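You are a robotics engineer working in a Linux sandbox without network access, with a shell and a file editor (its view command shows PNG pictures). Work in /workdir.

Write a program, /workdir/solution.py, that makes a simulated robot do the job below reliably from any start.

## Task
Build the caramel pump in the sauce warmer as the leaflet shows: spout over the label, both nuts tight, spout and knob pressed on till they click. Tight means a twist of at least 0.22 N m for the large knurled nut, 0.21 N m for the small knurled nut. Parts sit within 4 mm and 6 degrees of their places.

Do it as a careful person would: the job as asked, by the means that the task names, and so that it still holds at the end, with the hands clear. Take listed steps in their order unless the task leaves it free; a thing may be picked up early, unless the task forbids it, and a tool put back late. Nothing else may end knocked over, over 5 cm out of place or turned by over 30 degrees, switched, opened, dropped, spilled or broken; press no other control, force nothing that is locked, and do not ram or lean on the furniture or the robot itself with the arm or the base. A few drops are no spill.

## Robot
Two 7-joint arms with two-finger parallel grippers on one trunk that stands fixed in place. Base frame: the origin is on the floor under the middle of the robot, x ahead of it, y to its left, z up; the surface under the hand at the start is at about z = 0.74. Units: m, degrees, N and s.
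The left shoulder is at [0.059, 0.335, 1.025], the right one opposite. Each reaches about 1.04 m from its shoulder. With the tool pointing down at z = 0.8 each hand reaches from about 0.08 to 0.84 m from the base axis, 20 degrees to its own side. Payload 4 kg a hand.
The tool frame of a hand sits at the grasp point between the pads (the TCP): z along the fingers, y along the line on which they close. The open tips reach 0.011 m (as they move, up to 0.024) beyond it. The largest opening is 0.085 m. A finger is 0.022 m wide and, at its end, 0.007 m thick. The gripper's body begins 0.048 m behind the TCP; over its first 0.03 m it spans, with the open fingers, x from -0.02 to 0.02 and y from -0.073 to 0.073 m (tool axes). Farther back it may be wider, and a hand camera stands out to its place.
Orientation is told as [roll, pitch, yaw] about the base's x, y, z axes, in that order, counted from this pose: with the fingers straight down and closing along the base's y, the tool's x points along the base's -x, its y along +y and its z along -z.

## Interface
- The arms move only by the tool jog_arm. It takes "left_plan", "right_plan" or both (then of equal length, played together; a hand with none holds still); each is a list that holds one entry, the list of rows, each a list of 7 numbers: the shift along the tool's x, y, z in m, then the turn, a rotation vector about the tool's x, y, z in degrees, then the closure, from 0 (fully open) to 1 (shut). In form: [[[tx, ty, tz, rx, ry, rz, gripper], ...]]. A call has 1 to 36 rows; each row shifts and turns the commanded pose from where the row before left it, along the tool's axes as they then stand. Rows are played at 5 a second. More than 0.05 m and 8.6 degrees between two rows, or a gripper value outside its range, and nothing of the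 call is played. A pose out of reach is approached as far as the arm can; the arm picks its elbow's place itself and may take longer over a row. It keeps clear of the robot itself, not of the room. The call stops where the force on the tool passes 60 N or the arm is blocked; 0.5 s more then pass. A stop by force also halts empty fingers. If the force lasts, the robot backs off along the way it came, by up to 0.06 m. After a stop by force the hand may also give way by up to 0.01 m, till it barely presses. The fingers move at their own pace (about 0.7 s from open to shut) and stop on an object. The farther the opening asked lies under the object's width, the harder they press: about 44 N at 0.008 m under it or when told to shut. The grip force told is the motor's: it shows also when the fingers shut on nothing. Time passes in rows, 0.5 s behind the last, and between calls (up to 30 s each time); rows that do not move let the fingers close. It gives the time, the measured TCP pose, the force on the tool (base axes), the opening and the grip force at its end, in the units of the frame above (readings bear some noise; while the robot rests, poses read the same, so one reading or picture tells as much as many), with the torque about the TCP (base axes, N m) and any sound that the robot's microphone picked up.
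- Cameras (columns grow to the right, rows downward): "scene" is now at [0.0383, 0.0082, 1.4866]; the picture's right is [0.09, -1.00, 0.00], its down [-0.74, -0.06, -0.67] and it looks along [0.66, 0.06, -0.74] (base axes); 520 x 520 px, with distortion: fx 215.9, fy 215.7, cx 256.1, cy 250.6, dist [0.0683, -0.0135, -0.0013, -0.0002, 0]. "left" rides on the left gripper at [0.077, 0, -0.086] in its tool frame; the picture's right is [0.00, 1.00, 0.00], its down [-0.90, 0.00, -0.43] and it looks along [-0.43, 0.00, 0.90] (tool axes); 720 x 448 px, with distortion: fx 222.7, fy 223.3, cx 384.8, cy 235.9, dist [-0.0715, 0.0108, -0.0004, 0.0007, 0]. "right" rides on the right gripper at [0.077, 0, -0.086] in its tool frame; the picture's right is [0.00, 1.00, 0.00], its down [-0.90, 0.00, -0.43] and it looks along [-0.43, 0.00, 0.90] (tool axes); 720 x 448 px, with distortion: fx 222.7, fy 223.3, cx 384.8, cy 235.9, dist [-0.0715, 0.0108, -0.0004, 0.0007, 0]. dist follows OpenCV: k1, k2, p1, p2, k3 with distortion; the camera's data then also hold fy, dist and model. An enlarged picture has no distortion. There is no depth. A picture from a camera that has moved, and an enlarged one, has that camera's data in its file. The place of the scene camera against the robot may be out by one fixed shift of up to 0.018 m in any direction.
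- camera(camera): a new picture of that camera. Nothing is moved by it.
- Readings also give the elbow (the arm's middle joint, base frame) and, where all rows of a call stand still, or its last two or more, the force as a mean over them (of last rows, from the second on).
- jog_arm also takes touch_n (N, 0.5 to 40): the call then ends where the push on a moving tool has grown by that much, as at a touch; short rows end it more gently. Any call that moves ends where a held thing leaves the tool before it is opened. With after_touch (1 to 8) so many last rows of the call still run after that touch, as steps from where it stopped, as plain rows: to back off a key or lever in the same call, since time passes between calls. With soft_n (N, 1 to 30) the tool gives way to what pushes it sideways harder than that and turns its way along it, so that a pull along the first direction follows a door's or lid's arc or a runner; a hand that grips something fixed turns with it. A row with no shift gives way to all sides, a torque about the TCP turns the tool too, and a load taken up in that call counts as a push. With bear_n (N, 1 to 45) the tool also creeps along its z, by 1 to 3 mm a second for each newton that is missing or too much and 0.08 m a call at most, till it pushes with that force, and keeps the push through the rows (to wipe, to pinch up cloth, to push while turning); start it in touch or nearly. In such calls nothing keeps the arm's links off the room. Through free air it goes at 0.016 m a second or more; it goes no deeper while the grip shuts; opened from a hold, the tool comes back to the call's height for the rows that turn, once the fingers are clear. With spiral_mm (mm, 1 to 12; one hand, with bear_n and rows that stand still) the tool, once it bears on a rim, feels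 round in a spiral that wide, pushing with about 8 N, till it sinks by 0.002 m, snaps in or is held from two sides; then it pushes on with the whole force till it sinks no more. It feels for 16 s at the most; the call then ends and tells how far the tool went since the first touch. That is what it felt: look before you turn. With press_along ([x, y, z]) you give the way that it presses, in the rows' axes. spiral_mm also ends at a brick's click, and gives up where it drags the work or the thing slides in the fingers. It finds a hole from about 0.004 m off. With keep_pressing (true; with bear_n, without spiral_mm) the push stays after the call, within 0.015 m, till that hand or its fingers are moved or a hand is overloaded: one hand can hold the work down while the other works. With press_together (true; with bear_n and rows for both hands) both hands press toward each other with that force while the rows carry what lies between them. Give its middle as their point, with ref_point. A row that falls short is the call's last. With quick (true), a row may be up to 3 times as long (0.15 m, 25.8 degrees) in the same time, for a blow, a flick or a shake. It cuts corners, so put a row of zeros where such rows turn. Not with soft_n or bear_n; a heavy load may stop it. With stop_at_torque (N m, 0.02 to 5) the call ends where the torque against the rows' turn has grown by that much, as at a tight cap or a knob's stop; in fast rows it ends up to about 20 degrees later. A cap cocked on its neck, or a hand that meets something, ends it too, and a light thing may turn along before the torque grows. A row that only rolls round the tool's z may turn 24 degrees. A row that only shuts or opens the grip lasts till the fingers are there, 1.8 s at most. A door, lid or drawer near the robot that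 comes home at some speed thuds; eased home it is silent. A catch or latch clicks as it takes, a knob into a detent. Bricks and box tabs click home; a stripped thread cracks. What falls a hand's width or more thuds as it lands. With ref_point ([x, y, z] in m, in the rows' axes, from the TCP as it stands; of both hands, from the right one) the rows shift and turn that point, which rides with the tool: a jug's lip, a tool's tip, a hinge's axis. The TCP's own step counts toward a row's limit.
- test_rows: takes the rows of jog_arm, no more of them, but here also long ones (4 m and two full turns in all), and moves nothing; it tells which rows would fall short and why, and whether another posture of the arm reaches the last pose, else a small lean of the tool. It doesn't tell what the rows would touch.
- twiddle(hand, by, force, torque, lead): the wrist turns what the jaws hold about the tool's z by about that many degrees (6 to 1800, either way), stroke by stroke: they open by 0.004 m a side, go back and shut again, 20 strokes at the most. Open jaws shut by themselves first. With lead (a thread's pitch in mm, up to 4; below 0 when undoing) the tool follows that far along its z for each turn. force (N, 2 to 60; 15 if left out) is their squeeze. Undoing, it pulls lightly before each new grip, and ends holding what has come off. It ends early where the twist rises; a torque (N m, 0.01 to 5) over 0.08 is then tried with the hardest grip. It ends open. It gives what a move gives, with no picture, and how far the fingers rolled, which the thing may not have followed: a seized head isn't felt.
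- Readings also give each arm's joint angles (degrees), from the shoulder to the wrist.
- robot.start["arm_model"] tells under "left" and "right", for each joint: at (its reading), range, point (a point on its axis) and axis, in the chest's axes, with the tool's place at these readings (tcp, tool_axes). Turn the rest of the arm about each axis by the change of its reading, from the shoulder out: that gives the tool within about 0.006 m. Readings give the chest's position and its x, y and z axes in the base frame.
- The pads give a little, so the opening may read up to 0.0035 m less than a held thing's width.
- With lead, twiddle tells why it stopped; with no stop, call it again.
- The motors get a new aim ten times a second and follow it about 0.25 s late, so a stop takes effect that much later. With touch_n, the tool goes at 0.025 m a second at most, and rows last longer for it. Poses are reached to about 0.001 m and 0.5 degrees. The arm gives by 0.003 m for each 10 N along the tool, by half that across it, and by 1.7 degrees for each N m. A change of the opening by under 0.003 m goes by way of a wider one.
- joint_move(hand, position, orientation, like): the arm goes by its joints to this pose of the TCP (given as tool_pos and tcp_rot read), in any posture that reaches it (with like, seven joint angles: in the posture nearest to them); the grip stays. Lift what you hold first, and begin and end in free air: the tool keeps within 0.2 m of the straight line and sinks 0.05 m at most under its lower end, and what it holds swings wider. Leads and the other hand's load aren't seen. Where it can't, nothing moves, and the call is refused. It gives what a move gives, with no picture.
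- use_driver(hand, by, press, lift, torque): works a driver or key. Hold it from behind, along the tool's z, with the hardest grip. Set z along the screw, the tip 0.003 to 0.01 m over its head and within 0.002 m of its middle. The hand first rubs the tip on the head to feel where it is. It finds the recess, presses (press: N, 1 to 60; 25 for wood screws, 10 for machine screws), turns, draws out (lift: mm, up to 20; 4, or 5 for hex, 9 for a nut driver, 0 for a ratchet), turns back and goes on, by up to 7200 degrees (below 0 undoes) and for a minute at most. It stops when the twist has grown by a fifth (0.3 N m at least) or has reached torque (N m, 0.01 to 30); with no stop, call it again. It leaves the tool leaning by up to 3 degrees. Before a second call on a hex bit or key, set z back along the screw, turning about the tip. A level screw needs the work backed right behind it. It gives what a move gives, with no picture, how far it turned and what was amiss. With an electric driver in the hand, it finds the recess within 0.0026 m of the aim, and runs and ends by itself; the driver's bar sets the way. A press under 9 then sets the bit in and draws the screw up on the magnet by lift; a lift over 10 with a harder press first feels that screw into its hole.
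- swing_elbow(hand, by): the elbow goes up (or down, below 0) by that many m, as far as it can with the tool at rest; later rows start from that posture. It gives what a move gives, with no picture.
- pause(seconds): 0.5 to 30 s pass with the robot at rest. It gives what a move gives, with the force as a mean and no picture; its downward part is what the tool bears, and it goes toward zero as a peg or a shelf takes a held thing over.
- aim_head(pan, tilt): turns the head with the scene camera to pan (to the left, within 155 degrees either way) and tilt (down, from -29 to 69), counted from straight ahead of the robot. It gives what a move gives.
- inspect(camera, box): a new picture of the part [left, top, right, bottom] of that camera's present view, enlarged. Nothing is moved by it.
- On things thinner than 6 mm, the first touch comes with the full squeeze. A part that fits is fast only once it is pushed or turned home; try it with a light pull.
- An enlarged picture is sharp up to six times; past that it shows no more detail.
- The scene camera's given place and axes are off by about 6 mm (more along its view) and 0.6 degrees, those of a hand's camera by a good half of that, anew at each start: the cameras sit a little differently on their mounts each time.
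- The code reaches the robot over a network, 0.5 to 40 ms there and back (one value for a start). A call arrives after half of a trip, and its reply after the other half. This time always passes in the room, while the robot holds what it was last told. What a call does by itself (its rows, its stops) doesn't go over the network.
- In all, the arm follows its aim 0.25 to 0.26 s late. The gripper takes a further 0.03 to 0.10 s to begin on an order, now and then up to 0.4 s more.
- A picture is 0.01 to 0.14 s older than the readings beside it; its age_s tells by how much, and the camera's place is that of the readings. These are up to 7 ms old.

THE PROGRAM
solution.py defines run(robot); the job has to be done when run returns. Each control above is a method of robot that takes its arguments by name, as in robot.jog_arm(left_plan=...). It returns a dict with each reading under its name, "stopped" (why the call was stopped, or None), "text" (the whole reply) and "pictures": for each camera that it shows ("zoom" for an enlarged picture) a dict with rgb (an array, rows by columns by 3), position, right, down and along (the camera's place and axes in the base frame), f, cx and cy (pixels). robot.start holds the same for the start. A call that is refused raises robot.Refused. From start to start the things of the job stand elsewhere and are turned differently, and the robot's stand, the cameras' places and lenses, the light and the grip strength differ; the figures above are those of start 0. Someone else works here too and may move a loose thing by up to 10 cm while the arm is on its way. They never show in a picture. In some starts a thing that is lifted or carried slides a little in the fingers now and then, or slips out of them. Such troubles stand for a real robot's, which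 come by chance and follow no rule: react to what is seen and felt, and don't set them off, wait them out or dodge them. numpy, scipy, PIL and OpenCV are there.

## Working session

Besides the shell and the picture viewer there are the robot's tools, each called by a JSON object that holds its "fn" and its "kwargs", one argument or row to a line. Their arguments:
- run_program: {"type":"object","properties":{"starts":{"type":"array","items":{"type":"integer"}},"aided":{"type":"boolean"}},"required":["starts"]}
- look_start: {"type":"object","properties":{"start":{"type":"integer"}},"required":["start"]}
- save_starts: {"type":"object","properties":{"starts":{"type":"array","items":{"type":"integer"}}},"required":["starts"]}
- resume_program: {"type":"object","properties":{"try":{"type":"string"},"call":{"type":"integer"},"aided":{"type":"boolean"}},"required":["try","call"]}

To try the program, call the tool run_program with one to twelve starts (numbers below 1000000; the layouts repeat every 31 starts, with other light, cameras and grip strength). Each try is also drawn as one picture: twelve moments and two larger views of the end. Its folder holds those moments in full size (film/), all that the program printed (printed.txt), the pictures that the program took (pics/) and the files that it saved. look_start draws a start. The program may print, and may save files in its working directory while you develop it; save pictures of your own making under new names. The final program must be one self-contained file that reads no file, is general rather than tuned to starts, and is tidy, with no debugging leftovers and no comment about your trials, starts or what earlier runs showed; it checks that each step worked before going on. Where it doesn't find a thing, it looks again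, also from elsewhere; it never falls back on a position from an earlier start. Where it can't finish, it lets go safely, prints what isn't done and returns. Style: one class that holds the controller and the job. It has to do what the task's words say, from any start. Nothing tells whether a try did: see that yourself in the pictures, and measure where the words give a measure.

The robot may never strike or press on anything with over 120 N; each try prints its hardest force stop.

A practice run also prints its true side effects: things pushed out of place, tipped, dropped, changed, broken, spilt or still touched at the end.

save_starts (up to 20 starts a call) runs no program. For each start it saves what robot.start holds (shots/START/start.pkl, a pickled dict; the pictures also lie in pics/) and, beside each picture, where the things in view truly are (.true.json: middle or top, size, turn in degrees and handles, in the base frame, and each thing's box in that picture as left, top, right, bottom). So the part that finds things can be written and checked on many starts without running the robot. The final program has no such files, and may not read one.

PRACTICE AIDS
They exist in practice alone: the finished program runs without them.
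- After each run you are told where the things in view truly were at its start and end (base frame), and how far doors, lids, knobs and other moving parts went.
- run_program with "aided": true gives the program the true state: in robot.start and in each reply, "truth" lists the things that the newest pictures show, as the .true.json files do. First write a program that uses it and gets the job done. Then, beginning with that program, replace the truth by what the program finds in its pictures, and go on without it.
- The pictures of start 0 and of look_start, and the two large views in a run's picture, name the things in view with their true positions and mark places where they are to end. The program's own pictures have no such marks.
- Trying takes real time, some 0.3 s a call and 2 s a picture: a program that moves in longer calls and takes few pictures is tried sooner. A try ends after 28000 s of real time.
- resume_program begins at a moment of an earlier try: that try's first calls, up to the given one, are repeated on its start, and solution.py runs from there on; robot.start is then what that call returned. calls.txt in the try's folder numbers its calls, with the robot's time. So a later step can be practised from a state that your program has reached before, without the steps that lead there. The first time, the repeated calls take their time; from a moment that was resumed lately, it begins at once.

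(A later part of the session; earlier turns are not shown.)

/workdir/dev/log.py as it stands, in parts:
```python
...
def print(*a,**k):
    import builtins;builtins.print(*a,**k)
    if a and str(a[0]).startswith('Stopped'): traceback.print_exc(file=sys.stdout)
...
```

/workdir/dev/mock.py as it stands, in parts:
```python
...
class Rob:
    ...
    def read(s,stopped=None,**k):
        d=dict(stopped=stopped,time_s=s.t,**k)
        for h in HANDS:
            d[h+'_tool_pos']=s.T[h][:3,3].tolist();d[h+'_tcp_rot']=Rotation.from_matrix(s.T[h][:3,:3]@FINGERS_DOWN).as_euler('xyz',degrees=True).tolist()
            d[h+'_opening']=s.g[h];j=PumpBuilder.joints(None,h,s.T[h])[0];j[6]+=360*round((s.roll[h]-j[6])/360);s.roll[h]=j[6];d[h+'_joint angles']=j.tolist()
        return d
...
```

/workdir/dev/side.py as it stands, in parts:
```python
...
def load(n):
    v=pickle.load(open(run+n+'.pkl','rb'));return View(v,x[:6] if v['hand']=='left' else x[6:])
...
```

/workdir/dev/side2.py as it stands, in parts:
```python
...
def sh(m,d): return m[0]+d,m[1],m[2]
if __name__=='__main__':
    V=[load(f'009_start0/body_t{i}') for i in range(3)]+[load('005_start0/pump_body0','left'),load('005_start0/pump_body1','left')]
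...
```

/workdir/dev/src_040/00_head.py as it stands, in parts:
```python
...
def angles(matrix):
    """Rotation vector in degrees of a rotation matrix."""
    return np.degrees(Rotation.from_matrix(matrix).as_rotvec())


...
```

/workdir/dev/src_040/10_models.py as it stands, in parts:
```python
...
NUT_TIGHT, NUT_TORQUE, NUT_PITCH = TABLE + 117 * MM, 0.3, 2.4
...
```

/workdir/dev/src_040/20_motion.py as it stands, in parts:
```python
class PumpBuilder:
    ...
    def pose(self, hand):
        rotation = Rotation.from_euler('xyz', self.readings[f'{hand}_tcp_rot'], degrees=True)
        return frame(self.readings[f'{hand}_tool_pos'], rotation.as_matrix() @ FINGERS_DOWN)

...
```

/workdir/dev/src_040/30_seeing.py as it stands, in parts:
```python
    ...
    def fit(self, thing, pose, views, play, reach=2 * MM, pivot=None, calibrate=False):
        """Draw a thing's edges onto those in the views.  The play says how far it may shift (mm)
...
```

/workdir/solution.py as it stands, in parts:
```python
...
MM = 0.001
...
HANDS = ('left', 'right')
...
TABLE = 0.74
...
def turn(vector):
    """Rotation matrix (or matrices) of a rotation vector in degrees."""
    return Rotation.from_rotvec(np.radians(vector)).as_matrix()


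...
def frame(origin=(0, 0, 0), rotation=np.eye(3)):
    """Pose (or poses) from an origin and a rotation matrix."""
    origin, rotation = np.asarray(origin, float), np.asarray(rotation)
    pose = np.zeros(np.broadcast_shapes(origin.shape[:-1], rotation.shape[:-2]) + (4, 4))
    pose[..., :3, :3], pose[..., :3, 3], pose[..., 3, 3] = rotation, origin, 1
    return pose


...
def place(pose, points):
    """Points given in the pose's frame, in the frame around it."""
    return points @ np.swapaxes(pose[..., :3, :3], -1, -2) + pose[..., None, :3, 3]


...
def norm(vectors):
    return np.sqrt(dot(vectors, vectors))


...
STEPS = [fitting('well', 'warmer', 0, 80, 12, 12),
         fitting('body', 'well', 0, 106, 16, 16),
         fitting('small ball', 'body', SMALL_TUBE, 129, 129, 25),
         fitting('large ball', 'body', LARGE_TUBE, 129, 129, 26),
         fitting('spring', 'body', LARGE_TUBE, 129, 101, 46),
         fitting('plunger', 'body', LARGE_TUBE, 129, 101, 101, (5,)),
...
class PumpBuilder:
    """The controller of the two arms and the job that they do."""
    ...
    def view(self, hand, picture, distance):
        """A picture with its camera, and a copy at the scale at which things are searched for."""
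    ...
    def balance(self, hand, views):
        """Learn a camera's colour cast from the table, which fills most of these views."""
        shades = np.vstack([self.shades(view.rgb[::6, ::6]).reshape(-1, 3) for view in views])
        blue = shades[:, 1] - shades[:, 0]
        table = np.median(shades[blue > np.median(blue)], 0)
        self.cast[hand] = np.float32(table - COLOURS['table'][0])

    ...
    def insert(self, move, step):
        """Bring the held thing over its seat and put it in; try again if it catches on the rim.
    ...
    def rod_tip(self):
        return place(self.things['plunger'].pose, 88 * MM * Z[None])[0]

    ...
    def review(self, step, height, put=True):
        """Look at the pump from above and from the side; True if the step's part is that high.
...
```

```bash
cd /workdir; ls -t dev/*.py | head -8; cat dev/log.py | head -120; cat runs/042_start353/pics/498_zoom.json; ls runs/042_start353/pics/*.json | xargs -n1 basename | tr '\n' ' '; sed -n 1206,1266p solution.py; sed -n 1302,1327p solution.py;  sed -n 1163,1205p solution.py; grep -h "review.*collar" runs/03[0-5]*/log.txt | head -40
```

```text
dev/sheet3.py
dev/sheet2.py
dev/final_040.py
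dev/x7.py
dev/final_038.py
dev/mock.py
dev/sheet.py
dev/final_036.py


# ======================================================================= development wrapper
import sys,pickle,time,traceback,os
np.set_printoptions(suppress=True,precision=1,linewidth=200)
TN={'well':'sauce well','body':'pump body','large ball':'large valve ball','small ball':'small valve ball','spring':'pump spring','plunger':'pump plunger','cover':'pump cover','first collar':'portion collar','second collar':'portion collar','large nut':'large knurled nut','small nut':'small knurled nut','spout':'pump spout','knob':'brown pump knob','drying board':'drying board','leaflet':'leaflet'}
CFG={}
class Done(BaseException): pass
class Dev(PumpBuilder):
    peeked=None;n=0;truth=();nv=0;depth=0
    def say(s,*a): print(f'{s.n} {s.readings["time_s"]:.0f}s',*a)
    def call(s,control,**k):
        s.n+=1
        if s.readings['time_s']>CFG.get('limit',1400): raise Done
        r=super().call(control,**k)
        if r.get('truth'): s.truth=r['truth']
        if control!='inspect' and (r.get('stopped') or r.get('heard') or any('reach' in x for x in r)):
            s.say('  !',control,{a:b for a,b in k.items() if 'plan' not in a and a!='press_along'},str(r.get('stopped'))[:90],r.get('heard') or '',[x for x in r if 'reach' in x] or '',sys._getframe(2).f_code.co_name)
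        s.trace.write(repr((s.n,control,sys._getframe(2).f_code.co_name,{a:b for a,b in k.items() if 'plan' not in a},{a:b for a,b in r.items() if a in('time_s','stopped','heard') or s.active and a.startswith(s.active)}))+'\n')
        return r
    def err(s,t,pose=None):
        pose=t.pose if pose is None else pose
        l=[x for x in s.truth if x['name']==TN.get(t.name)]
        if pose is None or not l: return '-'
        c=place(pose,t.centre[None])[0];x=min(l,key=lambda x:norm(c-x['centre']))
        o=f"err{(c-x['centre'])*1e3} tilt {between(pose[:3,2],Z):.1f}/{x['tilt']}"
        if t.name in('well','body','cover'): o+=f" yaw{(np.degrees(np.arctan2(pose[1,0],pose[0,0]))-x['yaw'])%180-90:.1f}"
        return o
    def snap(s,hand,points,margin=0.03):
        v=super().snap(hand,points,margin);s.nv+=1
        tag=[];f=sys._getframe(1)
        while f and len(tag)<5: tag.append(f.f_code.co_name);f=f.f_back
        d={k:x for k,x in vars(v).items() if k not in('rgb','maps','sharp')}
        pickle.dump(dict(n=s.n,tag=tag,view=d,png=cv2.imencode('.png',v.sharp)[1],poses={n:t.pose for n,t in s.things.items()},held=s.held and s.held.name,grip=s.held and s.held.grip,
            tool=s.pose(hand),mount_error=dict(s.mount_error),cast=dict(s.cast),truth=s.truth,built=list(s.built),points=points.mean(0),sides=s.table_sides),s.dump);s.dump.flush()
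        return v
    def take_stock(s,names,views):
        ok=super().take_stock(names,views)
        if len(names)>2 or not ok: s.say('stock',' '.join(f"{n[0]+n[-3:]}:{100*s.things[n].rating:.0f}" for n in names))
        return ok
    def calibrate(s,views):
        out=super().calibrate(views);w=s.things['warmer'].pose
        s.say('calib',w[:3,3]*1e3,angles(w[:3,:3]),*[f"{e[:3,3]*1e3}{angles(e[:3,:3])*10}" for e in s.mount_error.values()]);return out
    def study(s,t,pose):
        ok=super().study(t,pose)
        s.say('study',t.name,bool(ok),*((f'{ok.rating:.2f} v{len(ok.views)} moved {norm(place(ok.pose-pose,t.centre[None])[0])*1e3:.0f}',s.err(t,ok.pose)) if ok else (pose[:3,3]*1e3,s.err(t,pose))));return ok
    def plan(s,t,goal=None,rise=0.):
        t0=time.process_time();m=super().plan(t,goal,rise)
        if m is None: s.say('plan',t.name,None);return None
        a,b=t.pose@m.take,m.end@m.leave
        s.say('plan',t.name,m.hand,'final' if m.final else 'relay',m.end[:3,3]*1e3,f'tilt {between(a[:3,2],-Z):.0f}>{between(b[:3,2],-Z):.0f} pad',m.grasp.site.centre*1e3,f'{time.process_time()-t0:.0f}s');return m
    def plan_drag(s,t):
        h,o,p=super().plan_drag(t);tool=p[0];way=(p[-1]-p[0])[:3,3];s.say('drag',t.name,h,tool[:3,3]*1e3,f'tilt {between(tool[:3,2],-Z):.0f}',way*1e3);return h,o,p
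    def compare_balls(s):
        a=s.things['large ball'].pose;super().compare_balls();s.say('balls swapped',norm((a-s.things['large ball'].pose)[:3,3])>.01,*[s.err(s.things[b]) for b in BALLS])
    def pick(s,t,m):
        ok=super().pick(t,m);s.say('pick',t.name,ok,f'gap {s.gap(m.hand)*1e3:.1f}','');return ok
    def insert(s,m,step):
        s.m=m;return super().insert(m,step)
    def lower(s,hand,step,pose):
        if CFG.get('peek',1) and s.peeked is not s.held.grip:
            t=s.held;s.peeked=t.grip;s.snap(hand,place(s.pose(hand)@t.grip,t.points));s.say('inhand',s.err(t,s.pose(hand)@t.grip))
        ok=super().lower(hand,step,pose);s.say('lower',step.part,ok,f'h-seat {(s.held_height(hand)-step.seat)*1e3:.1f}' if s.held else 'lost',s.readings[hand+'_wrist_force']);return ok
    def rate(s,*a):
        s.last_ratings=super().rate(*a);return s.last_ratings
    def askew(s,t,*a):
        L=super().askew(t,*a);s.say('askew',t.name,f'{L[0].rating:.2f}',s.err(t,L[0].pose));return L
    def set_down(s,m,pose):
        ok=super().set_down(m,pose);s.say('set_down',ok);return ok
    def review(s,step,h,put=True):
        s.last_ratings=0*Z;s.four=None;ok=super().review(step,h,put);t=s.things[step.part]
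        if s.four is not None: s.last_ratings=np.r_[s.four,s.last_ratings]
        s.say('review' if put else 'REVIEW-FELL',t.name,ok,'LODGED' if t.lodged else '',(s.last_ratings[:6]*100).round(),s.err(t),*[f'|{n} {s.err(s.things[n])}' for n in('body','plunger') if n in s.built]);return ok
    def travel(s,hand,goal):
        ok=super().travel(hand,goal)
        if not ok: s.say('  travel failed',sys._getframe(1).f_code.co_name,hand,goal[:3,3]*1e3,s.joints(hand,goal)[0].round(),s.readings[hand+'_joint angles'])
        return ok
    def survey(s):
        if 'resume' not in CFG: return super().survey()
        d=pickle.load(open(CFG['resume'],'rb'))
        for n,x in d.pop('things').items(): vars(s.things[n]).update(x)
        vars(s).update(d);s.skip=list(s.built)
    skip=()
    def install(s,step):
        if step.part in s.skip: return
        d={k:v for k,v in vars(s).items() if k in('aim','opening','lens','mount_error','cast','table_sides','built','active','n')}
        d['things']={n:{k:getattr(t,k) for k in('pose','last_seen','leads','usual','may_lie')} for n,t in s.things.items()}
        pickle.dump(d,open(f'state_{s.n}.pkl','wb'));s.say('=====',step.part,f'cpu {time.process_time()-s.t0:.0f}')
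        if step.part==CFG.get('until'): raise Done
        if step.part=='small ball' and CFG.get('peek',1):
            for st in STEPS[2:4]:
                p=place(s.seat(st),s.things[st.part].points);p[:,2]=TABLE+.08;s.look_either(p,.175,margin=.06)
        super().install(step)
    def tighten(s,step):
        if step.part in s.skip: return True
        ok=super().tighten(step);s.say('tighten',ok);return ok
def print(*a,**k):
    import builtins;builtins.print(*a,**k)
    if a and str(a[0]).startswith('Stopped'): traceback.print_exc(file=sys.stdout)
def run(robot):
    out=sys.stdout;sys.stdout=open('log.txt','w',buffering=1)
    c=globals()["Dev"](robot);c.dump=open('views.pk','wb');c.trace=open('trace.txt','w',buffering=1);c.t0=time.process_time()
    try: c.build()
    except Done: pass
    except Exception: traceback.print_exc(file=sys.stdout)
    import resource;c.say('end',f'cpu {time.process_time()-c.t0:.0f}',c.nv,'pics',resource.getrusage(0).ru_maxrss//1024,'MB');sys.stdout=out
    print(open('log.txt').read()[-200:])
{"position": [0.6339, 0.0413, 1.059], "right": [0.7967, -0.6043, -0.0015], "down": [-0.5878, -0.7755, 0.2307], "along": [-0.1405, -0.1829, -0.973], "f": 529.4, "cx": 359.8, "cy": 358.2, "age_s": 0.066}000_left.json 000_right.json 000_scene.json 008_zoom.json 011_zoom.json 013_zoom.json 016_zoom.json 018_zoom.json 021_zoom.json 025_zoom.json 027_zoom.json 030_zoom.json 032_zoom.json 035_zoom.json 037_zoom.json 040_zoom.json 043_zoom.json 045_zoom.json 048_zoom.json 055_zoom.json 058_zoom.json 060_zoom.json 063_zoom.json 067_zoom.json 070_zoom.json 072_zoom.json 075_zoom.json 079_zoom.json 081_zoom.json 107_zoom.json 110_zoom.json 112_zoom.json 114_zoom.json 133_zoom.json 136_zoom.json 159_zoom.json 161_zoom.json 164_zoom.json 168_zoom.json 191_zoom.json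 193_zoom.json 196_zoom.json 199_zoom.json 222_zoom.json 224_zoom.json 227_zoom.json 230_zoom.json 232_zoom.json 255_zoom.json 257_zoom.json 260_zoom.json 262_zoom.json 278_zoom.json 280_zoom.json 283_zoom.json 285_zoom.json 305_zoom.json 307_zoom.json 309_zoom.json 311_zoom.json 332_zoom.json 334_zoom.json 349_zoom.json 351_zoom.json 353_zoom.json 355_zoom.json 380_zoom.json 382_zoom.json 396_zoom.json 398_zoom.json 401_zoom.json 403_zoom.json 420_zoom.json 424_zoom.json 445_zoom.json 447_zoom.json 453_zoom.json 455_zoom.json 477_zoom.json 480_zoom.json 498_zoom.json 500_zoom.json 502_zoom.json 504_zoom.json 506_zoom.json 508_zoom.json 511_zoom.json 513_zoom.json 515_zoom.json 517_zoom.json 522_zoom.json 524_zoom.json 526_zoom.json 528_zoom.json 530_zoom.json 532_zoom.json 535_zoom.json 538_zoom.json 540_zoom.json 542_zoom.json 544_zoom.json 546_zoom.json 548_zoom.json 550_zoom.json 552_zoom.json 567_zoom.json 569_zoom.json 572_zoom.json 574_zoom.json 576_zoom.json 578_zoom.json 580_zoom.json 582_zoom.json 584_zoom.json 589_zoom.json 591_zoom.json 593_zoom.json 595_zoom.json 597_zoom.json 599_zoom.json 605_zoom.json 607_zoom.json 609_zoom.json 611_zoom.json 613_zoom.json 615_zoom.json 618_zoom.json 620_zoom.json 622_zoom.json 624_zoom.json 626_zoom.json 628_zoom.json 630_zoom.json 632_zoom.json 636_zoom.json 638_zoom.json 640_zoom.json 642_zoom.json 644_zoom.json 646_zoom.json     def look(self, hand, points, distance=0.2, slope=0, bearing=0, margin=0.04):
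        """A view of these points from that far, that much off the vertical and from that side,
        or from as near to this as the arm can; None if it gets to no such place."""
        target = (points.min(0) + points.max(0)) / 2
        outward = target - SHOULDER * [1, SIDE[hand], 1]
        leans, sides, backs = grid((0, 10, -10, 20, -20, 30), (0, 20, -20, 45, -45),
                                   (0, 0.04, 0.08, 0.14)).T
        heading = np.degrees(np.arctan2(outward[1], outward[0])) - SIDE[hand] * bearing + sides
        axes = (turn(heading[:, None] * Z) @ turn(-(slope + 12 + leans)[:, None] * Y)
                @ turn(180 * Z) @ FINGERS_DOWN)
        eyes = target - (distance + backs)[:, None] * (axes @ turn(-12 * Y) @ Z)
        poses = frame(eyes - axes @ CAMERA_MOUNT[:3, 3], axes)
        outer = np.vstack([self.hand_points, self.finger_points(self.gap(hand))])
        costs = (np.abs(leans) / 10 + np.abs(sides) / 40 + backs / 0.03
                 + self.strain(hand, shifted(poses, 0.02 * Z)))
        costs[self.clearance(self.height_map(0.02), place(poses, outer)) < 0.02] = np.inf
        for pose in poses[np.argsort(costs)[:min(4, np.isfinite(costs).sum())]]:
            if self.travel(hand, pose):
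                return self.snap(hand, points, margin)
        return None

    def look_either(self, points, *where, **how):
        """The same with the hand in use if the points are near enough, else with the nearer."""
        def far(hand):
            shoulder = SHOULDER * [1, SIDE[hand], 1]
            return norm(points.mean(0) - shoulder) - 0.1 * (hand == self.active)

        for hand in sorted(HANDS, key=far):
            view = self.look(hand, points, *where, **how)
            if view:
                return [view]
        return []

    def overview(self, shift=0.0):
        """Views of the whole work area from well above the tallest thing."""
        views = []
        for hand, lanes in (('left', (0.42, 0.12)), ('right', (-0.5, -0.2))):
            for y, rows in zip(lanes, ((0.40, 0.62, 0.84), (0.84, 0.62, 0.40))):
                for x in rows:
                    axes = turn((-12 if x < 0.7 else -18) * Y) @ turn(180 * Z) @ FINGERS_DOWN
                    eye = np.array([min(x, 0.8) - abs(shift) / 2, y + shift, 1.17])
                    if self.travel(hand, frame(eye - axes @ CAMERA_MOUNT[:3, 3], axes)):
                        tile = [x, y, TABLE] + grid((-0.16, 0.16), (-0.24, 0.24), [0])
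                        views.append(self.snap(hand, tile, 0))
        return views

    def take_stock(self, names, views):
        """Search the views for each of these things in turn; True if all of them are plain."""
        ratings = []
        for name in names:
            self.things[name].pose = None
        for thing in (self.things[name] for name in names):
            for rests in (thing.rests if thing.may_lie else thing.rests[:1], thing.rests):
                thing.leads = self.search(thing, views, rests)
                thing.rating = thing.leads[0].rating if thing.leads else 0
                if thing.rating > SURE or len(rests) == len(thing.rests):
                    break
            thing.pose = thing.leads[0].pose if thing.leads else None
            ratings.append(thing.rating)
        return min(ratings) > LIKELY

    def survey(self):
        """Find the table, the furniture on it and all parts."""
        for hand in HANDS:
            self.park(hand, afresh=True)
        for shift in (0.0, 0.07, -0.07):
            views = self.overview(shift)
            if {view.hand for view in views} != {*HANDS}:
                continue
            for hand in HANDS:
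                self.balance(hand, [view for view in views if view.hand == hand])
            self.find_table(views)
            if self.take_stock(('leaflet', 'warmer'), views):
                break
        else:
            raise RuntimeError('the warmer and its leaflet were not found')
        self.take_stock(('well', 'body'), views)
        close = self.calibrate(views)
        self.find_label(views + close)
        for view in views:
            view.maps, view.explained = None, set()
        self.take_stock([name for name in self.things if name != 'warmer'], views)
        for thing in self.things.values():
            if thing.sites and (thing.rating < SURE or thing.name in BALLS):
                self.locate(thing)
        self.compare_balls()

    def coarse(self, thing, views, sharpness=1):
        """Copies of the views in which a thing is a few pixels wide and all else is explained."""
        copies = [self.reduced(view, sharpness * COARSE_PIXELS / thing.size) for view in views]
        for view in copies:
            self.explain(view, thing)
        return copies

    def strewn(self, thing, views):
        """The likeliest of very many poses, turned every way, in which a thing lies on the pump or
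        has sunk into it somewhat."""
        heights, kept = self.height_map(0, [thing.name]), []
        points = np.float32(self.chance.choice(thing.points, 120))
        copies = self.coarse(thing, views)
        for _ in range(60):
            spots = self.chance.uniform(-1, 1, (4000, 3)) * (WARMER_TOP + 0.25 * thing.size)
            axes = Rotation.from_quat(self.chance.normal(size=(len(spots), 4))).as_matrix()
            poses = frame(place(self.things['warmer'].pose, spots), axes) @ frame(-thing.centre)
            afloat = self.clearance(heights, place(np.float32(poses), points))
            afloat += self.chance.exponential(0.04 * thing.size, len(poses))
            poses = shifted(poses, -afloat[:, None] * Z)
            kept.append(poses[np.argsort(-self.rate_in_each(thing, poses, copies, 60))[:100]])
        return np.concatenate(kept)

    def askew(self, thing, poses, views):
        """The leads that come of these poses when they are shaken ever less and judged on ever
        sharper pictures, best first."""
        poses = poses[(poses[:, 2, 2] > 0) | (len(thing.rests) > 1)]
        for scale, sharpness, count in ((0.2, 1, 16000), (0.6, 1, 400), (0.45, 1, 200),
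                                        (0.3, 1.5, 100), (0.2, 2.2, 50), (0.12, 9, 20)):
            copies, count = self.coarse(thing, views, sharpness), min(count, len(poses))
            poses = self.shaken(thing, np.repeat(poses[:count], 16000 // count, 0), scale, 13)
            ratings = self.rate_in_each(thing, poses, copies, 150).reshape(count, -1)
            poses = poses.reshape(count, -1, 4, 4)[np.arange(count), ratings.argmax(1)]
            poses = poses[np.argsort(-ratings.max(1))]
            cells = np.c_[centre_of(thing, poses) / (0.08 * thing.size), 5 * poses[:, :3, 2],
                          3 * poses[:, :3, 0] * (thing.symmetry < ROUND)]
            poses = poses[np.sort(np.unique(np.rint(cells), axis=0, return_index=True)[1])]
        leads = [self.lead(thing, self.fit(thing, pose, views, ANY_PLAY), copies)
                 for pose in poses[:10]]
        return sorted(leads, key=lambda lead: -lead.rating)

    # ----------------------------------------------------------------------------- finding

463 1137s review first collar True [85. 65. 54. 45.] err[-1.  -0.9  0. ] tilt 0.0/0 |body err[-2.2 -0.4  0.4] tilt 0.1/0 yaw1.6 |plunger err[ 0.  -0.2 -0.2] tilt 1.8/0
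484 1174s review second collar True [81. 67. 60. 51.] err[-0.5 -0.4  0. ] tilt 0.0/0 |body err[-2.2 -0.4  0.4] tilt 0.1/0 yaw1.6 |plunger err[ 0.  -0.1 -0.2] tilt 1.7/0
566 1286s review first collar True [82. 62. 55. 48.] err[ 0.2 -0.8  0. ] tilt 0.0/0 |body err[-0.8 -1.5  0.4] tilt 0.1/0 yaw1.0 |plunger err[ 0.8 -0.8 -0.1] tilt 0.6/0
594 1330s review second collar True [84. 69. 63. 54.] err[ 0.7 -0.3  0. ] tilt 0.0/0 |body err[-0.8 -1.5  0.4] tilt 0.1/0 yaw1.0 |plunger err[ 0.6 -0.8 -0.1] tilt 0.6/0
540 1262s review first collar True [85. 64. 52. 47.] err[ 0.6 -0.3  0.1] tilt 0.0/0 |body err[ 0.6 -1.5  0.7] tilt 0.1/0 yaw2.5 |plunger err[ 1.2 -0.1 -0.1] tilt 0.7/0
579 1328s review second collar True [83. 70. 60. 51.] err[ 0.7 -0.3  0. ] tilt 0.0/0 |body err[ 0.6 -1.5  0.7] tilt 0.1/0 yaw2.5 |plunger err[ 1.1 -0.4 -0.1] tilt 0.9/0
540 1272s review first collar True [84. 62. 54. 49.] err[0.7 0.5 0. ] tilt 0.0/0 |body err[ 0.4 -0.4  0.5] tilt 0.1/0 yaw2.1 |plunger err[-0.   0.  -0.1] tilt 0.9/0
584 1342s review second collar True [85. 68. 62. 53.] err[-0.  -0.4  0. ] tilt 0.0/0 |body err[ 0.4 -0.4  0.5] tilt 0.1/0 yaw2.1 |plunger err[-0.1 -0.1 -0.2] tilt 1.0/0
480 1191s review first collar True [87. 67. 55. 48.] err[0.2 0.1 0. ] tilt 0.0/0 |body err[ 1.6 -0.5  0.3] tilt 0.0/0 yaw1.2 |plunger err[ 0.7 -0.4 -0.1] tilt 1.6/0
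505 1232s review second collar True [84. 67. 56. 52.] err[ 0.2 -0.  -0. ] tilt 0.0/0 |body err[ 1.6 -0.5  0.3] tilt 0.0/0 yaw1.2 |plunger err[ 0.7 -1.5 -0.1] tilt 0.7/0
490 1215s review first collar True [82. 62. 53. 47.] err[ 0.4 -0.1 -0.1] tilt 0.0/180 |body err[ 0.2 -1.4  0.5] tilt 0.1/0 yaw2.0 |plunger err[-0.5 -0.4 -0. ] tilt 0.7/0
514 1261s review second collar True [82. 66. 58. 51.] err[ 0.3 -1.   0. ] tilt 0.0/0 |body err[ 0.2 -1.4  0.5] tilt 0.1/0 yaw2.0 |plunger err[ 0.1 -0.3 -0. ] tilt 0.7/0
471 1106s review first collar True [85. 63. 53. 48.] err[-0.8 -0.5  0. ] tilt 0.0/0 |body err[-1.4  0.3  0.4] tilt 0.2/0 yaw-0.4 |plunger err[-0.9 -0.1 -0.1] tilt 0.9/0
516 1173s review second collar True [85. 69. 60. 49.] err[-0.6 -0.2  0. ] tilt 0.0/0 |body err[-1.4  0.3  0.4] tilt 0.2/0 yaw-0.4 |plunger err[-0.8 -0.2 -0.1] tilt 1.0/0
586 1370s review first collar True [87. 65. 53. 48.] err[-0.5 -1.   0. ] tilt 0.0/0 |body err[-0.1 -0.7  0.5] tilt 0.2/0 yaw2.5 |plunger err[-0.  -1.  -0.1] tilt 1.2/0
611 1413s review second collar True [85. 72. 64. 55.] err[ 0.3 -0.5  0. ] tilt 0.0/0 |body err[-0.1 -0.7  0.5] tilt 0.2/0 yaw2.5 |plunger err[-0.1 -1.1 -0.1] tilt 1.3/0
603 1422s review first collar True [85. 64. 53. 48.] err[-0.2 -0.   0.1] tilt 0.0/0 |body err[-1.1  2.4  0.3] tilt 0.4/0 yaw1.2 |plunger err[-0.3  0.3 -0.1] tilt 1.1/0
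631 1480s review second collar True [82. 65. 56. 49.] err[-0.9  0.6 -0.1] tilt 0.0/0 |body err[-1.1  2.4  0.3] tilt 0.4/0 yaw1.2 |plunger err[-0.4  0.5 -0.1] tilt 0.9/0
624 1459s review first collar True [83. 62. 52. 42.] err[ 0.6 -1.   0. ] tilt 0.0/0 |body err[-0.2 -1.   0.1] tilt 0.1/0 yaw-2.0 |plunger err[ 0.4 -1.  -0.1] tilt 0.8/0
663 1528s review second collar True [83. 69. 60. 53.] err[ 0.4 -1.4  0. ] tilt 0.0/0 |body err[-0.2 -1.   0.1] tilt 0.1/0 yaw-2.0 |plunger err[ 0.3 -2.1 -0.1] tilt 0.3/0
440 1037s review first collar True [84. 64. 52. 46.] err[0.7 0.7 0. ] tilt 0.0/0 |body err[2.3 0.4 0.7] tilt 0.1/0 yaw2.7 |plunger err[ 0.6  1.3 -0.1] tilt 1.5/0
461 1074s review second collar True [84. 69. 62. 52.] err[0.4 0.3 0. ] tilt 0.0/0 |body err[2.3 0.4 0.7] tilt 0.1/0 yaw2.7 |plunger err[ 0.5  1.1 -0.1] tilt 1.7/0
525 1278s review first collar True [83. 63. 53. 47.] err[0.5 0.1 0. ] tilt 0.0/0 |body err[-0.2 -0.9  0.2] tilt 0.0/0 yaw-1.5 |plunger err[ 0.7  0.3 -0. ] tilt 0.8/0
550 1320s review second collar True [86. 67. 58. 51.] err[ 0.8 -0.3 -0. ] tilt 0.0/0 |body err[-0.2 -0.9  0.2] tilt 0.0/0 yaw-1.5 |plunger err[ 0.6  0.3 -0. ] tilt 0.8/0
473 1118s review first collar True [88. 65. 55. 49.] err[-0.  -0.2  0.1] tilt 0.0/0 |body err[-0.8 -1.3  0.9] tilt 0.3/0 yaw0.3 |plunger err[ 0.5 -0.  -0.1] tilt 1.7/0
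501 1161s review second collar True [86. 71. 62. 55.] err[ 0.2 -0.9  0. ] tilt 0.0/0 |body err[-0.8 -1.3  0.9] tilt 0.3/0 yaw0.3 |plunger err[ 0.3 -0.1 -0.1] tilt 1.8/0
543 1245s review first collar True [87. 65. 56. 49.] err[-1.3 -0.8  0.1] tilt 0.0/0 |body err[-1.  -0.6  0.6] tilt 0.2/0 yaw-1.0 |plunger err[-0.8  0.3 -0.1] tilt 0.4/0
565 1282s review second collar True [86. 68. 59. 52.] err[-1.2 -0.1  0. ] tilt 0.0/0 |body err[-1.  -0.6  0.6] tilt 0.2/0 yaw-1.0 |plunger err[-0.9 -0.3 -0.1] tilt 1.0/0
591 1424s review first collar True [81. 57. 48. 41.] err[-0.5 -0.3  0. ] tilt 0.0/0 |body err[-0.1  0.2  0.7] tilt 0.1/0 yaw0.5 |plunger err[ 0.2 -0.2 -0.2] tilt 1.7/0
639 1502s review second collar True [83. 64. 59. 48.] err[-0. -0.  0.] tilt 0.0/0 |body err[-0.1  0.2  0.7] tilt 0.1/0 yaw0.5 |plunger err[ 0.1 -0.1 -0.2] tilt 1.6/0
431 1061s review first collar True [88. 72. 60. 56.] err[ 0.3 -0.5  0.1] tilt 0.0/0 |body err[ 1.9 -0.1  0.5] tilt 0.0/0 yaw1.3 |plunger err[ 0.6 -0.  -0.1] tilt 1.2/0
455 1100s review second collar True [85. 71. 59. 52.] err[ 0.5 -0.5  0.1] tilt 0.0/0 |body err[ 1.9 -0.1  0.5] tilt 0.0/0 yaw1.3 |plunger err[ 0.6  0.1 -0.1] tilt 1.1/0
653 1488s review first collar True [88. 69. 58. 52.] err[-0.1 -1.   0. ] tilt 0.0/0 |body err[0.3 0.8 0.4] tilt 0.3/0 yaw2.0 |plunger err[ 0.3 -0.8 -0. ] tilt 1.1/1
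697 1555s review second collar True [81. 66. 58. 47.] err[ 0.3 -1.   0. ] tilt 0.0/0 |body err[0.3 0.8 0.4] tilt 0.3/0 yaw2.0 |plunger err[ 0.2 -1.  -0.1] tilt 1.3/1
788 1829s review first collar True [84. 66. 54. 46.] err[ 0.4 -0.   0.1] tilt 0.0/0 |body err[-0.2 -1.5  0.6] tilt 0.1/0 yaw2.3 |plunger err[ 0.6 -1.1 -0.1] tilt 0.8/0
834 1909s review second collar True [85. 69. 63. 53.] err[ 0.9 -0.8  0. ] tilt 0.0/180 |body err[-0.2 -1.5  0.6] tilt 0.1/0 yaw2.3 |plunger err[ 0.2 -0.9 -0.1] tilt 0.7/0
787 1872s review first collar True [84. 63. 51. 42.] err[0.9 0.2 0.1] tilt 0.0/0 |body err[0.9 0.9 0.4] tilt 0.1/0 yaw-1.9 |plunger err[ 0.2 -0.5 -0.1] tilt 1.0/0
811 1914s review second collar True [84. 68. 60. 50.] err[ 0.3 -0.6  0. ] tilt 0.0/0 |body err[0.9 0.9 0.4] tilt 0.1/0 yaw-1.9 |plunger err[ 0.4 -0.3 -0.1] tilt 0.8/0
733 1637s review first collar True [82. 62. 52. 48.] err[0.1 0.3 0. ] tilt 0.0/0 |body err[-2.3 -1.2  0.3] tilt 0.3/0 yaw0.7 |plunger err[-0.3 -0.6 -0.1] tilt 0.7/0
760 1681s review second collar True [82. 68. 60. 53.] err[-0.9 -0.7  0. ] tilt 0.0/0 |body err[-2.3 -1.2  0.3] tilt 0.3/0 yaw0.7 |plunger err[-0.5 -1.  -0.1] tilt 0.9/0
```

```bash
cd /workdir; cat > dev/z1.py <<'E'
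import sys,json,glob,importlib.util,numpy as np,cv2
from types import SimpleNamespace as NS
spec=importlib.util.spec_from_file_location('S',sys.argv[1] if len(sys.argv)>1 else 'solution.py');S=importlib.util.module_from_spec(spec);spec.loader.exec_module(S)
globals().update({k:v for k,v in vars(S).items() if k[0]!='_'})
np.set_printoptions(suppress=True,precision=1,linewidth=200)
R='runs/042_start353/pics/'
rd={f'{h}_{k}':v for h in HANDS for k,v in dict(tool_pos=[0,0,3],tcp_rot=[0,0,0],opening=.085).items()};rd['pictures']=dict(left={},right={})
c=PumpBuilder(NS(start=rd))
def V(n,hand,p=np.array([.637,.039,.88]),pump=True):
    j=json.load(open(R+'%03d_zoom.json'%n));j['rgb']=cv2.imread(R+'%03d_zoom.png'%n)[...,::-1]
    v=c.view(hand,j,norm(p-j['position']));v.of_pump=pump;return v
c.balance('left',[V(n,'left') for n in(8,11,13,16,18,21)]);c.balance('right',[V(n,'right') for n in(25,27,30,32,35,37)])
T=c.things
def put(n,x,y,z,yaw=0): T[n].pose=frame([x,y,TABLE+z*MM],turn(yaw*Z));c.built.append(n)
put('well',.609,.04,12,-1);put('body',.609,.04,16,-2);put('plunger',.637,.039,101);put('cover',.608,.04,107,-1);put('small nut',.573,.041,117);put('large nut',.637,.039,117)
if __name__=='__main__':
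  for ns in((278,280),(305,307),(332,334),(349,351),(380,382),(396,398),(445,447),(498,500),(567,569)):
    print(ns,[json.load(open(R+'%03d_zoom.json'%n))['position'] for n in ns],[json.load(open(R+'%03d_zoom.json'%n))['right'] for n in ns])
  ims=[cv2.resize(cv2.imread(R+'%03d_zoom.png'%n),None,fx=.5,fy=.5) for n in(396,398,445,447,477,480,498,500)]
  ims=[cv2.copyMakeBorder(i,0,360-i.shape[0],0,360-i.shape[1],0) for i in ims]
  cv2.imwrite('v/z1.png',np.vstack([np.hstack(ims[:4]),np.hstack(ims[4:])]))
  for hand in HANDS:
    views=[V(498,hand),V(500,hand)];st=STEPS[10]
    c.pump_views=lambda *a:views
    o=c.rate
    def rate(t,p,*a):
        r=o(t,p,*a)
        if len(p)==4: c.r=r
        return r
    c.rate=rate
    for lx,ly in((0,0),(2,0),(-2,0),(0,2),(0,-2),(3.5,0),(-3.5,0),(0,3.5),(0,-3.5)):
        T['plunger'].pose=frame([.637,.039,TABLE+.101],turn(np.array([lx,ly,0.])))
        ok=c.review(st,st.seat);print(hand,lx,ly,ok,(100*c.r).round(),(c.rod_tip()-[.637,.039,0])*1e3)
    c.rate=o
E
python dev/z1.py; sed -n 407,431p runs/042_start353/calls.txt | tr '\n' ';';  sed -n 431,452p runs/042_start353/calls.txt | tr '\n' ';'
```

```text
(278, 280) [[0.6397, 0.0375, 1.0774], [0.6334, -0.0887, 1.0325]] [[0.5399, -0.8417, 0.0028], [0.9991, -0.0436, -0.0038]]
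(305, 307) [[0.6099, 0.0389, 1.0625], [0.5952, 0.1736, 1.0126]] [[-0.4728, -0.8812, 0.0006], [-0.9929, -0.1194, 0.0052]]
(332, 334) [[0.5713, 0.0372, 1.049], [0.5622, 0.1537, 1.0075]] [[-0.4931, -0.87, -0.0029], [-0.9948, -0.1014, -0.0013]]
(349, 351) [[0.5726, 0.0392, 1.0456], [0.5615, 0.1529, 1.0039]] [[-0.497, -0.8677, -0.0006], [-0.996, -0.0901, -0.0033]]
(380, 382) [[0.6341, 0.0382, 1.0531], [0.6186, 0.1563, 1.0101]] [[-0.4503, -0.8929, 0.002], [-0.9887, -0.1503, 0.0021]]
(396, 398) [[0.634, 0.0408, 1.0481], [0.6195, 0.1563, 1.0061]] [[-0.4498, -0.8931, -0.0021], [-0.9898, -0.1427, -0.001]]
(445, 447) [[0.5333, 0.0404, 1.0844], [0.5242, 0.1695, 1.0383]] [[-0.5255, -0.8507, -0.0026], [-0.9981, -0.0618, 0.0011]]
(498, 500) [[0.6339, 0.0413, 1.059], [0.6301, -0.0721, 1.0163]] [[0.7967, -0.6043, -0.0015], [0.9993, -0.0378, 0.0011]]
(567, 569) [[0.6371, 0.0398, 1.0585], [0.6318, -0.0747, 1.0184]] [[0.7954, -0.6061, 0.0016], [0.9992, -0.0413, -0.0022]]
407 905.5 s inspect;408 906.4 s jog_arm;409 907.3 s jog_arm;410 908.2 s jog_arm;411 910.0 s jog_arm;412 910.9 s jog_arm;413 911.8 s jog_arm;414 912.7 s jog_arm;415 913.6 s jog_arm;416 914.9 s jog_arm;417 918.4 s jog_arm;418 919.5 s jog_arm;419 920.4 s jog_arm;420 921.4 s jog_arm;421 923.3 s jog_arm;422 924.6 s jog_arm;423 928.1 s jog_arm;424 929.5 s jog_arm;425 931.2 s jog_arm;426 932.1 s jog_arm;427 933.2 s jog_arm;428 935.3 s jog_arm;429 935.4 s inspect;430 939.5 s jog_arm;431 939.5 s inspect;431 939.5 s inspect;432 940.5 s jog_arm;433 942.2 s jog_arm;434 943.1 s jog_arm;435 944.2 s jog_arm;436 945.5 s jog_arm;437 949.9 s jog_arm;438 951.0 s jog_arm;439 951.9 s jog_arm;440 952.8 s jog_arm;441 953.7 s jog_arm;442 954.6 s jog_arm;443 955.5 s jog_arm;444 956.4 s jog_arm;445 958.3 s jog_arm;446 959.2 s jog_arm;447 960.4 s jog_arm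;448 965.7 s jog_arm;449 965.7 s inspect;450 968.8 s jog_arm;451 968.8 s inspect;452 972.8 s jog_arm;Traceback (most recent call last):
  File "/workdir/dev/z1.py", line 33, in <module>
    ok=c.review(st,st.seat);print(hand,lx,ly,ok,(100*c.r).round(),(c.rod_tip()-[.637,.039,0])*1e3)
  File "/workdir/solution.py", line 1913, in review
    thing, seat = self.things[step.part], self.seat(step)
                                          ~~~~~~~~~^^^^^^
  File "/workdir/solution.py", line 1893, in seat
    from_label = self.things['warmer'].pose[:3, 0]
                 ~~~~~~~~~~~~~~~~~~~~~~~~~~^^^^^^^
TypeError: 'NoneType' object is not subscriptable
```

View /workdir/v/z1.png

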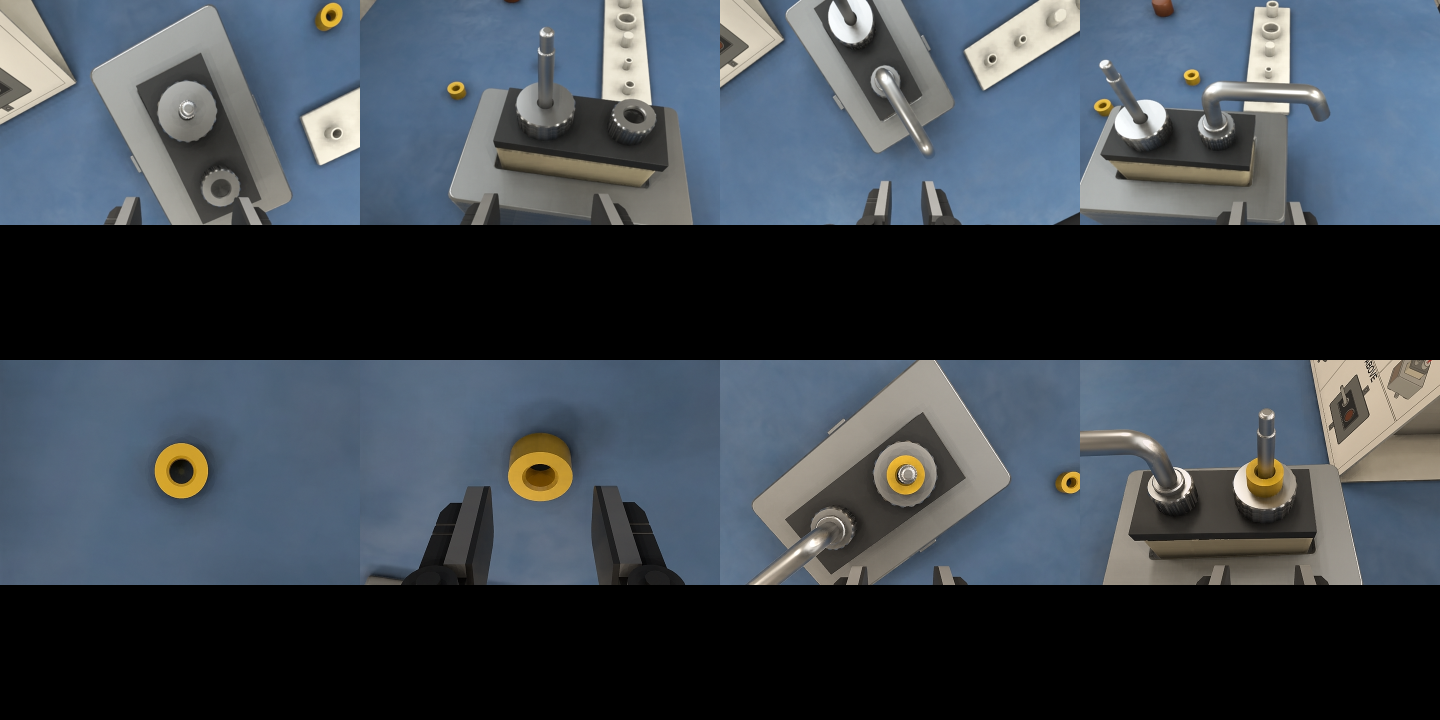

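```bash
cd /workdir; python - <<'E'
s=open('dev/z1.py').read()
s=s[:s.index("if __name__")]+'''T['warmer'].pose=frame([.61,.04,TABLE])
LV=[V(n,'left') for n in(305,307,349,351,396,398)];RV=[V(n,'right') for n in(498,500,513,515,517)]
for vs in(LV,RV):
    for n in('warmer','cover'): c.fit(T[n],T[n].pose,vs,(.3,.3,.1,.1,.1,.5),3*MM,calibrate=True)
print([(e[:3,3]*1e3,angles(e[:3,:3])) for e in c.mount_error.values()])
o=c.rate
def rate(t,p,*a):
    r=o(t,p,*a)
    if len(p)==4: c.r=r
    return r
c.rate=rate
def rev(st,ns,hand,h=None):
    views=[V(n,hand) for n in ns];c.pump_views=lambda *a:views
    ok=c.review(st,h or st.seat);print('  ',st.part,ok,(100*c.r).round(),'tip',(c.rod_tip()-[.637,.039,0])[:2]*1e3,'foot',(T['plunger'].pose[:2,3]-[.637,.039])*1e3,'rod rating',o(T['plunger'],T['plunger'].pose[None],views)*100)
for lx,ly in((0,0),(1.5,0),(-1.5,0),(0,1.5),(0,-1.5),(-1.5,-1.5)):
    print(lx,ly)
    T['plunger'].pose=frame([.637,.039,TABLE+.101],turn(np.array([lx,ly,0.])));T['first collar'].pose=T['spout'].pose=None
    rev(STEPS[8],(396,398),'left',NUT_TIGHT);rev(STEPS[9],(445,447),'left');rev(STEPS[10],(498,500),'right')
print('direct')
for lx,ly in((0,0),(2,0),(-2,0),(0,2),(0,-2),(-1.5,-2),(3,0),(-3,0),(0,3),(0,-3)):
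    T['plunger'].pose=frame([.637,.039,TABLE+.101],turn(np.array([lx,ly,0.])));print((c.rod_tip()-[.637,.039,0])[:2]*1e3,end='');rev(STEPS[10],(498,500),'right')
'''
open('dev/z1.py','w').write(s)
E
python dev/z1.py
```

```text
[(array([-4.6, -0.1, -4.1]), array([-1.1, -0.1,  0.5])), (array([-0.1,  0.3, -0.3]), array([-0.3,  0. ,  0. ]))]
0 0
   large nut True [77. 63. 52. 49.] tip [-0.3  0.9] foot [0.  0.1] rod rating [44.4]
   spout True [63. 50. 40. 32.] tip [-0.8  0.1] foot [ 0.4 -0.1] rod rating [58.9]
   first collar True [85. 69. 59. 51.] tip [-0.5 -0.3] foot [ 0.3 -0.1] rod rating [32.]
1.5 0
   large nut True [77. 63. 53. 49.] tip [-0.2  0.5] foot [0.  0.4] rod rating [44.2]
   spout True [63. 50. 40. 32.] tip [-0.8  0. ] foot [0.4 0.1] rod rating [58.7]
   first collar True [85. 69. 59. 51.] tip [-0.5 -0.2] foot [0.4 0.1] rod rating [31.9]
-1.5 0
   large nut True [77. 63. 52. 49.] tip [-0.2  1.1] foot [-0.1 -0.2] rod rating [44.1]
   spout True [63. 50. 40. 32.] tip [-0.8  0.2] foot [ 0.5 -0.2] rod rating [58.9]
   first collar True [85. 69. 59. 51.] tip [-0.5 -0.3] foot [ 0.3 -0.2] rod rating [32.2]
0 1.5
   large nut True [77. 62. 52. 49.] tip [0. 1.] foot [-0.4  0.1] rod rating [44.]
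   spout True [63. 50. 40. 32.] tip [-0.7  0.1] foot [ 0.2 -0. ] rod rating [59.1]
   first collar True [85. 69. 59. 51.] tip [-0.5 -0.2] foot [ 0.2 -0. ] rod rating [32.3]
0 -1.5
   large nut True [77. 63. 52. 49.] tip [-0.4  0.8] foot [0.2 0.1] rod rating [44.3]
   spout True [63. 50. 40. 32.] tip [-0.8  0.1] foot [ 0.6 -0.1] rod rating [57.9]
   first collar True [85. 69. 59. 51.] tip [-0.5 -0.3] foot [ 0.4 -0.1] rod rating [32.2]
-1.5 -1.5
   large nut True [77. 62. 52. 49.] tip [-0.3  1.1] foot [ 0.2 -0.2] rod rating [44.3]
   spout True [63. 50. 40. 32.] tip [-0.8  0.2] foot [ 0.6 -0.3] rod rating [57.9]
   first collar True [85. 69. 59. 51.] tip [-0.5 -0.2] foot [ 0.5 -0.3] rod rating [32.4]
direct
[0. 0.]   first collar True [85. 68. 58. 52.] tip [-0.4 -0.3] foot [-0.  0.] rod rating [32.3]
[ 0.  -3.1]   first collar False [56. 64. 48. 39.] tip [-0.4 -0.5] foot [-0.1  0.5] rod rating [29.5]
[0.  3.1]   first collar True [84. 55. 51. 46.] tip [-0.4  0.8] foot [ 0.  -0.4] rod rating [31.6]
[3.1 0. ]   first collar False [40. 40. 32. 28.] tip [0.5 0.1] foot [-0.9  0. ] rod rating [27.3]
[-3.1  0. ]   first collar True [85. 68. 57. 50.] tip [-0.5 -0.3] foot [0.3 0. ] rod rating [32.1]
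[-3.1  2.3]   first collar True [78. 52. 46. 35.] tip [-0.6  1.5] foot [ 0.5 -0.2] rod rating [31.1]
[ 0.  -4.6]   first collar False [42. 51. 42. 30.] tip [-0.6 -5.1] foot [-0.1 -0. ] rod rating [9.9]
[0.  4.6]   first collar False [40. 31. 26. 24.] tip [-0.2  3. ] foot [-0.  -0.3] rod rating [20.5]
[4.6 0. ]   first collar False [33. 27. 20. 18.] tip [ 4. -1.] foot [-0.3 -0.1] rod rating [8.4]
[-4.6  0. ]   first collar False [45. 39. 33. 30.] tip [-3.2  0.2] foot [-0.1 -0. ] rod rating [12.8]
```

```bash
cd /workdir; cat > dev/z2.py <<'E'
import glob,pickle,numpy as np,sys,collections
sys.path.insert(0,'.')
import solution as S
from multiprocessing import Pool
def one(f):
    out=[];h=open(f,'rb');last=None
    while 1:
        try: d=pickle.load(h)
        except Exception: break
        P=d['poses'].get('plunger');tr=[x for x in d['truth'] if x['name']=='pump plunger']
        if 'plunger' in d['built'] and tr and 'review' in d['tag']:
            key=d['built'][-1]
            tip=S.place(P,np.array([[0,0,.088]]))[0]
            e=(tip-tr[0]['centre'])[:2]*1e3
            if last is None or last[0]!=key or not np.allclose(last[1],tip): out.append((key,d['view']['hand'],e));last=(key,tip)
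    return f,out
if __name__=='__main__':
    fs=sorted(glob.glob('runs/0[23]*/views.pk'))[-70:];print(len(fs))
    A=collections.defaultdict(list)
    for f,o in Pool(8).map(one,fs):
        seen=collections.Counter()
        for k,h,e in o: seen[k]+=1;A[k,min(seen[k],2)].append(np.linalg.norm(e))
    for k,v in A.items(): print(k,len(v),np.percentile(v,[50,90,100]).round(1))
E
timeout 200 python dev/z2.py; nproc
```

```text
70
('plunger', 1) 35 [1.  1.8 4.4]
('cover', 1) 34 [1.2 2.2 2.4]
('small nut', 1) 34 [1.4 3.  4.7]
('small nut', 2) 32 [1.4 2.9 4.4]
('large nut', 1) 32 [1.8 3.1 4. ]
('large nut', 2) 27 [1.5 2.4 3.1]
('spout', 1) 26 [1.1 2.4 2.9]
('first collar', 1) 26 [1.2 2.2 2.6]
('second collar', 1) 26 [1.3 1.5 3. ]
('spout', 2) 1 [1.2 1.2 1.2]
('plunger', 2) 2 [1.4 1.6 1.7]
('cover', 2) 1 [0.9 0.9 0.9]
2
```

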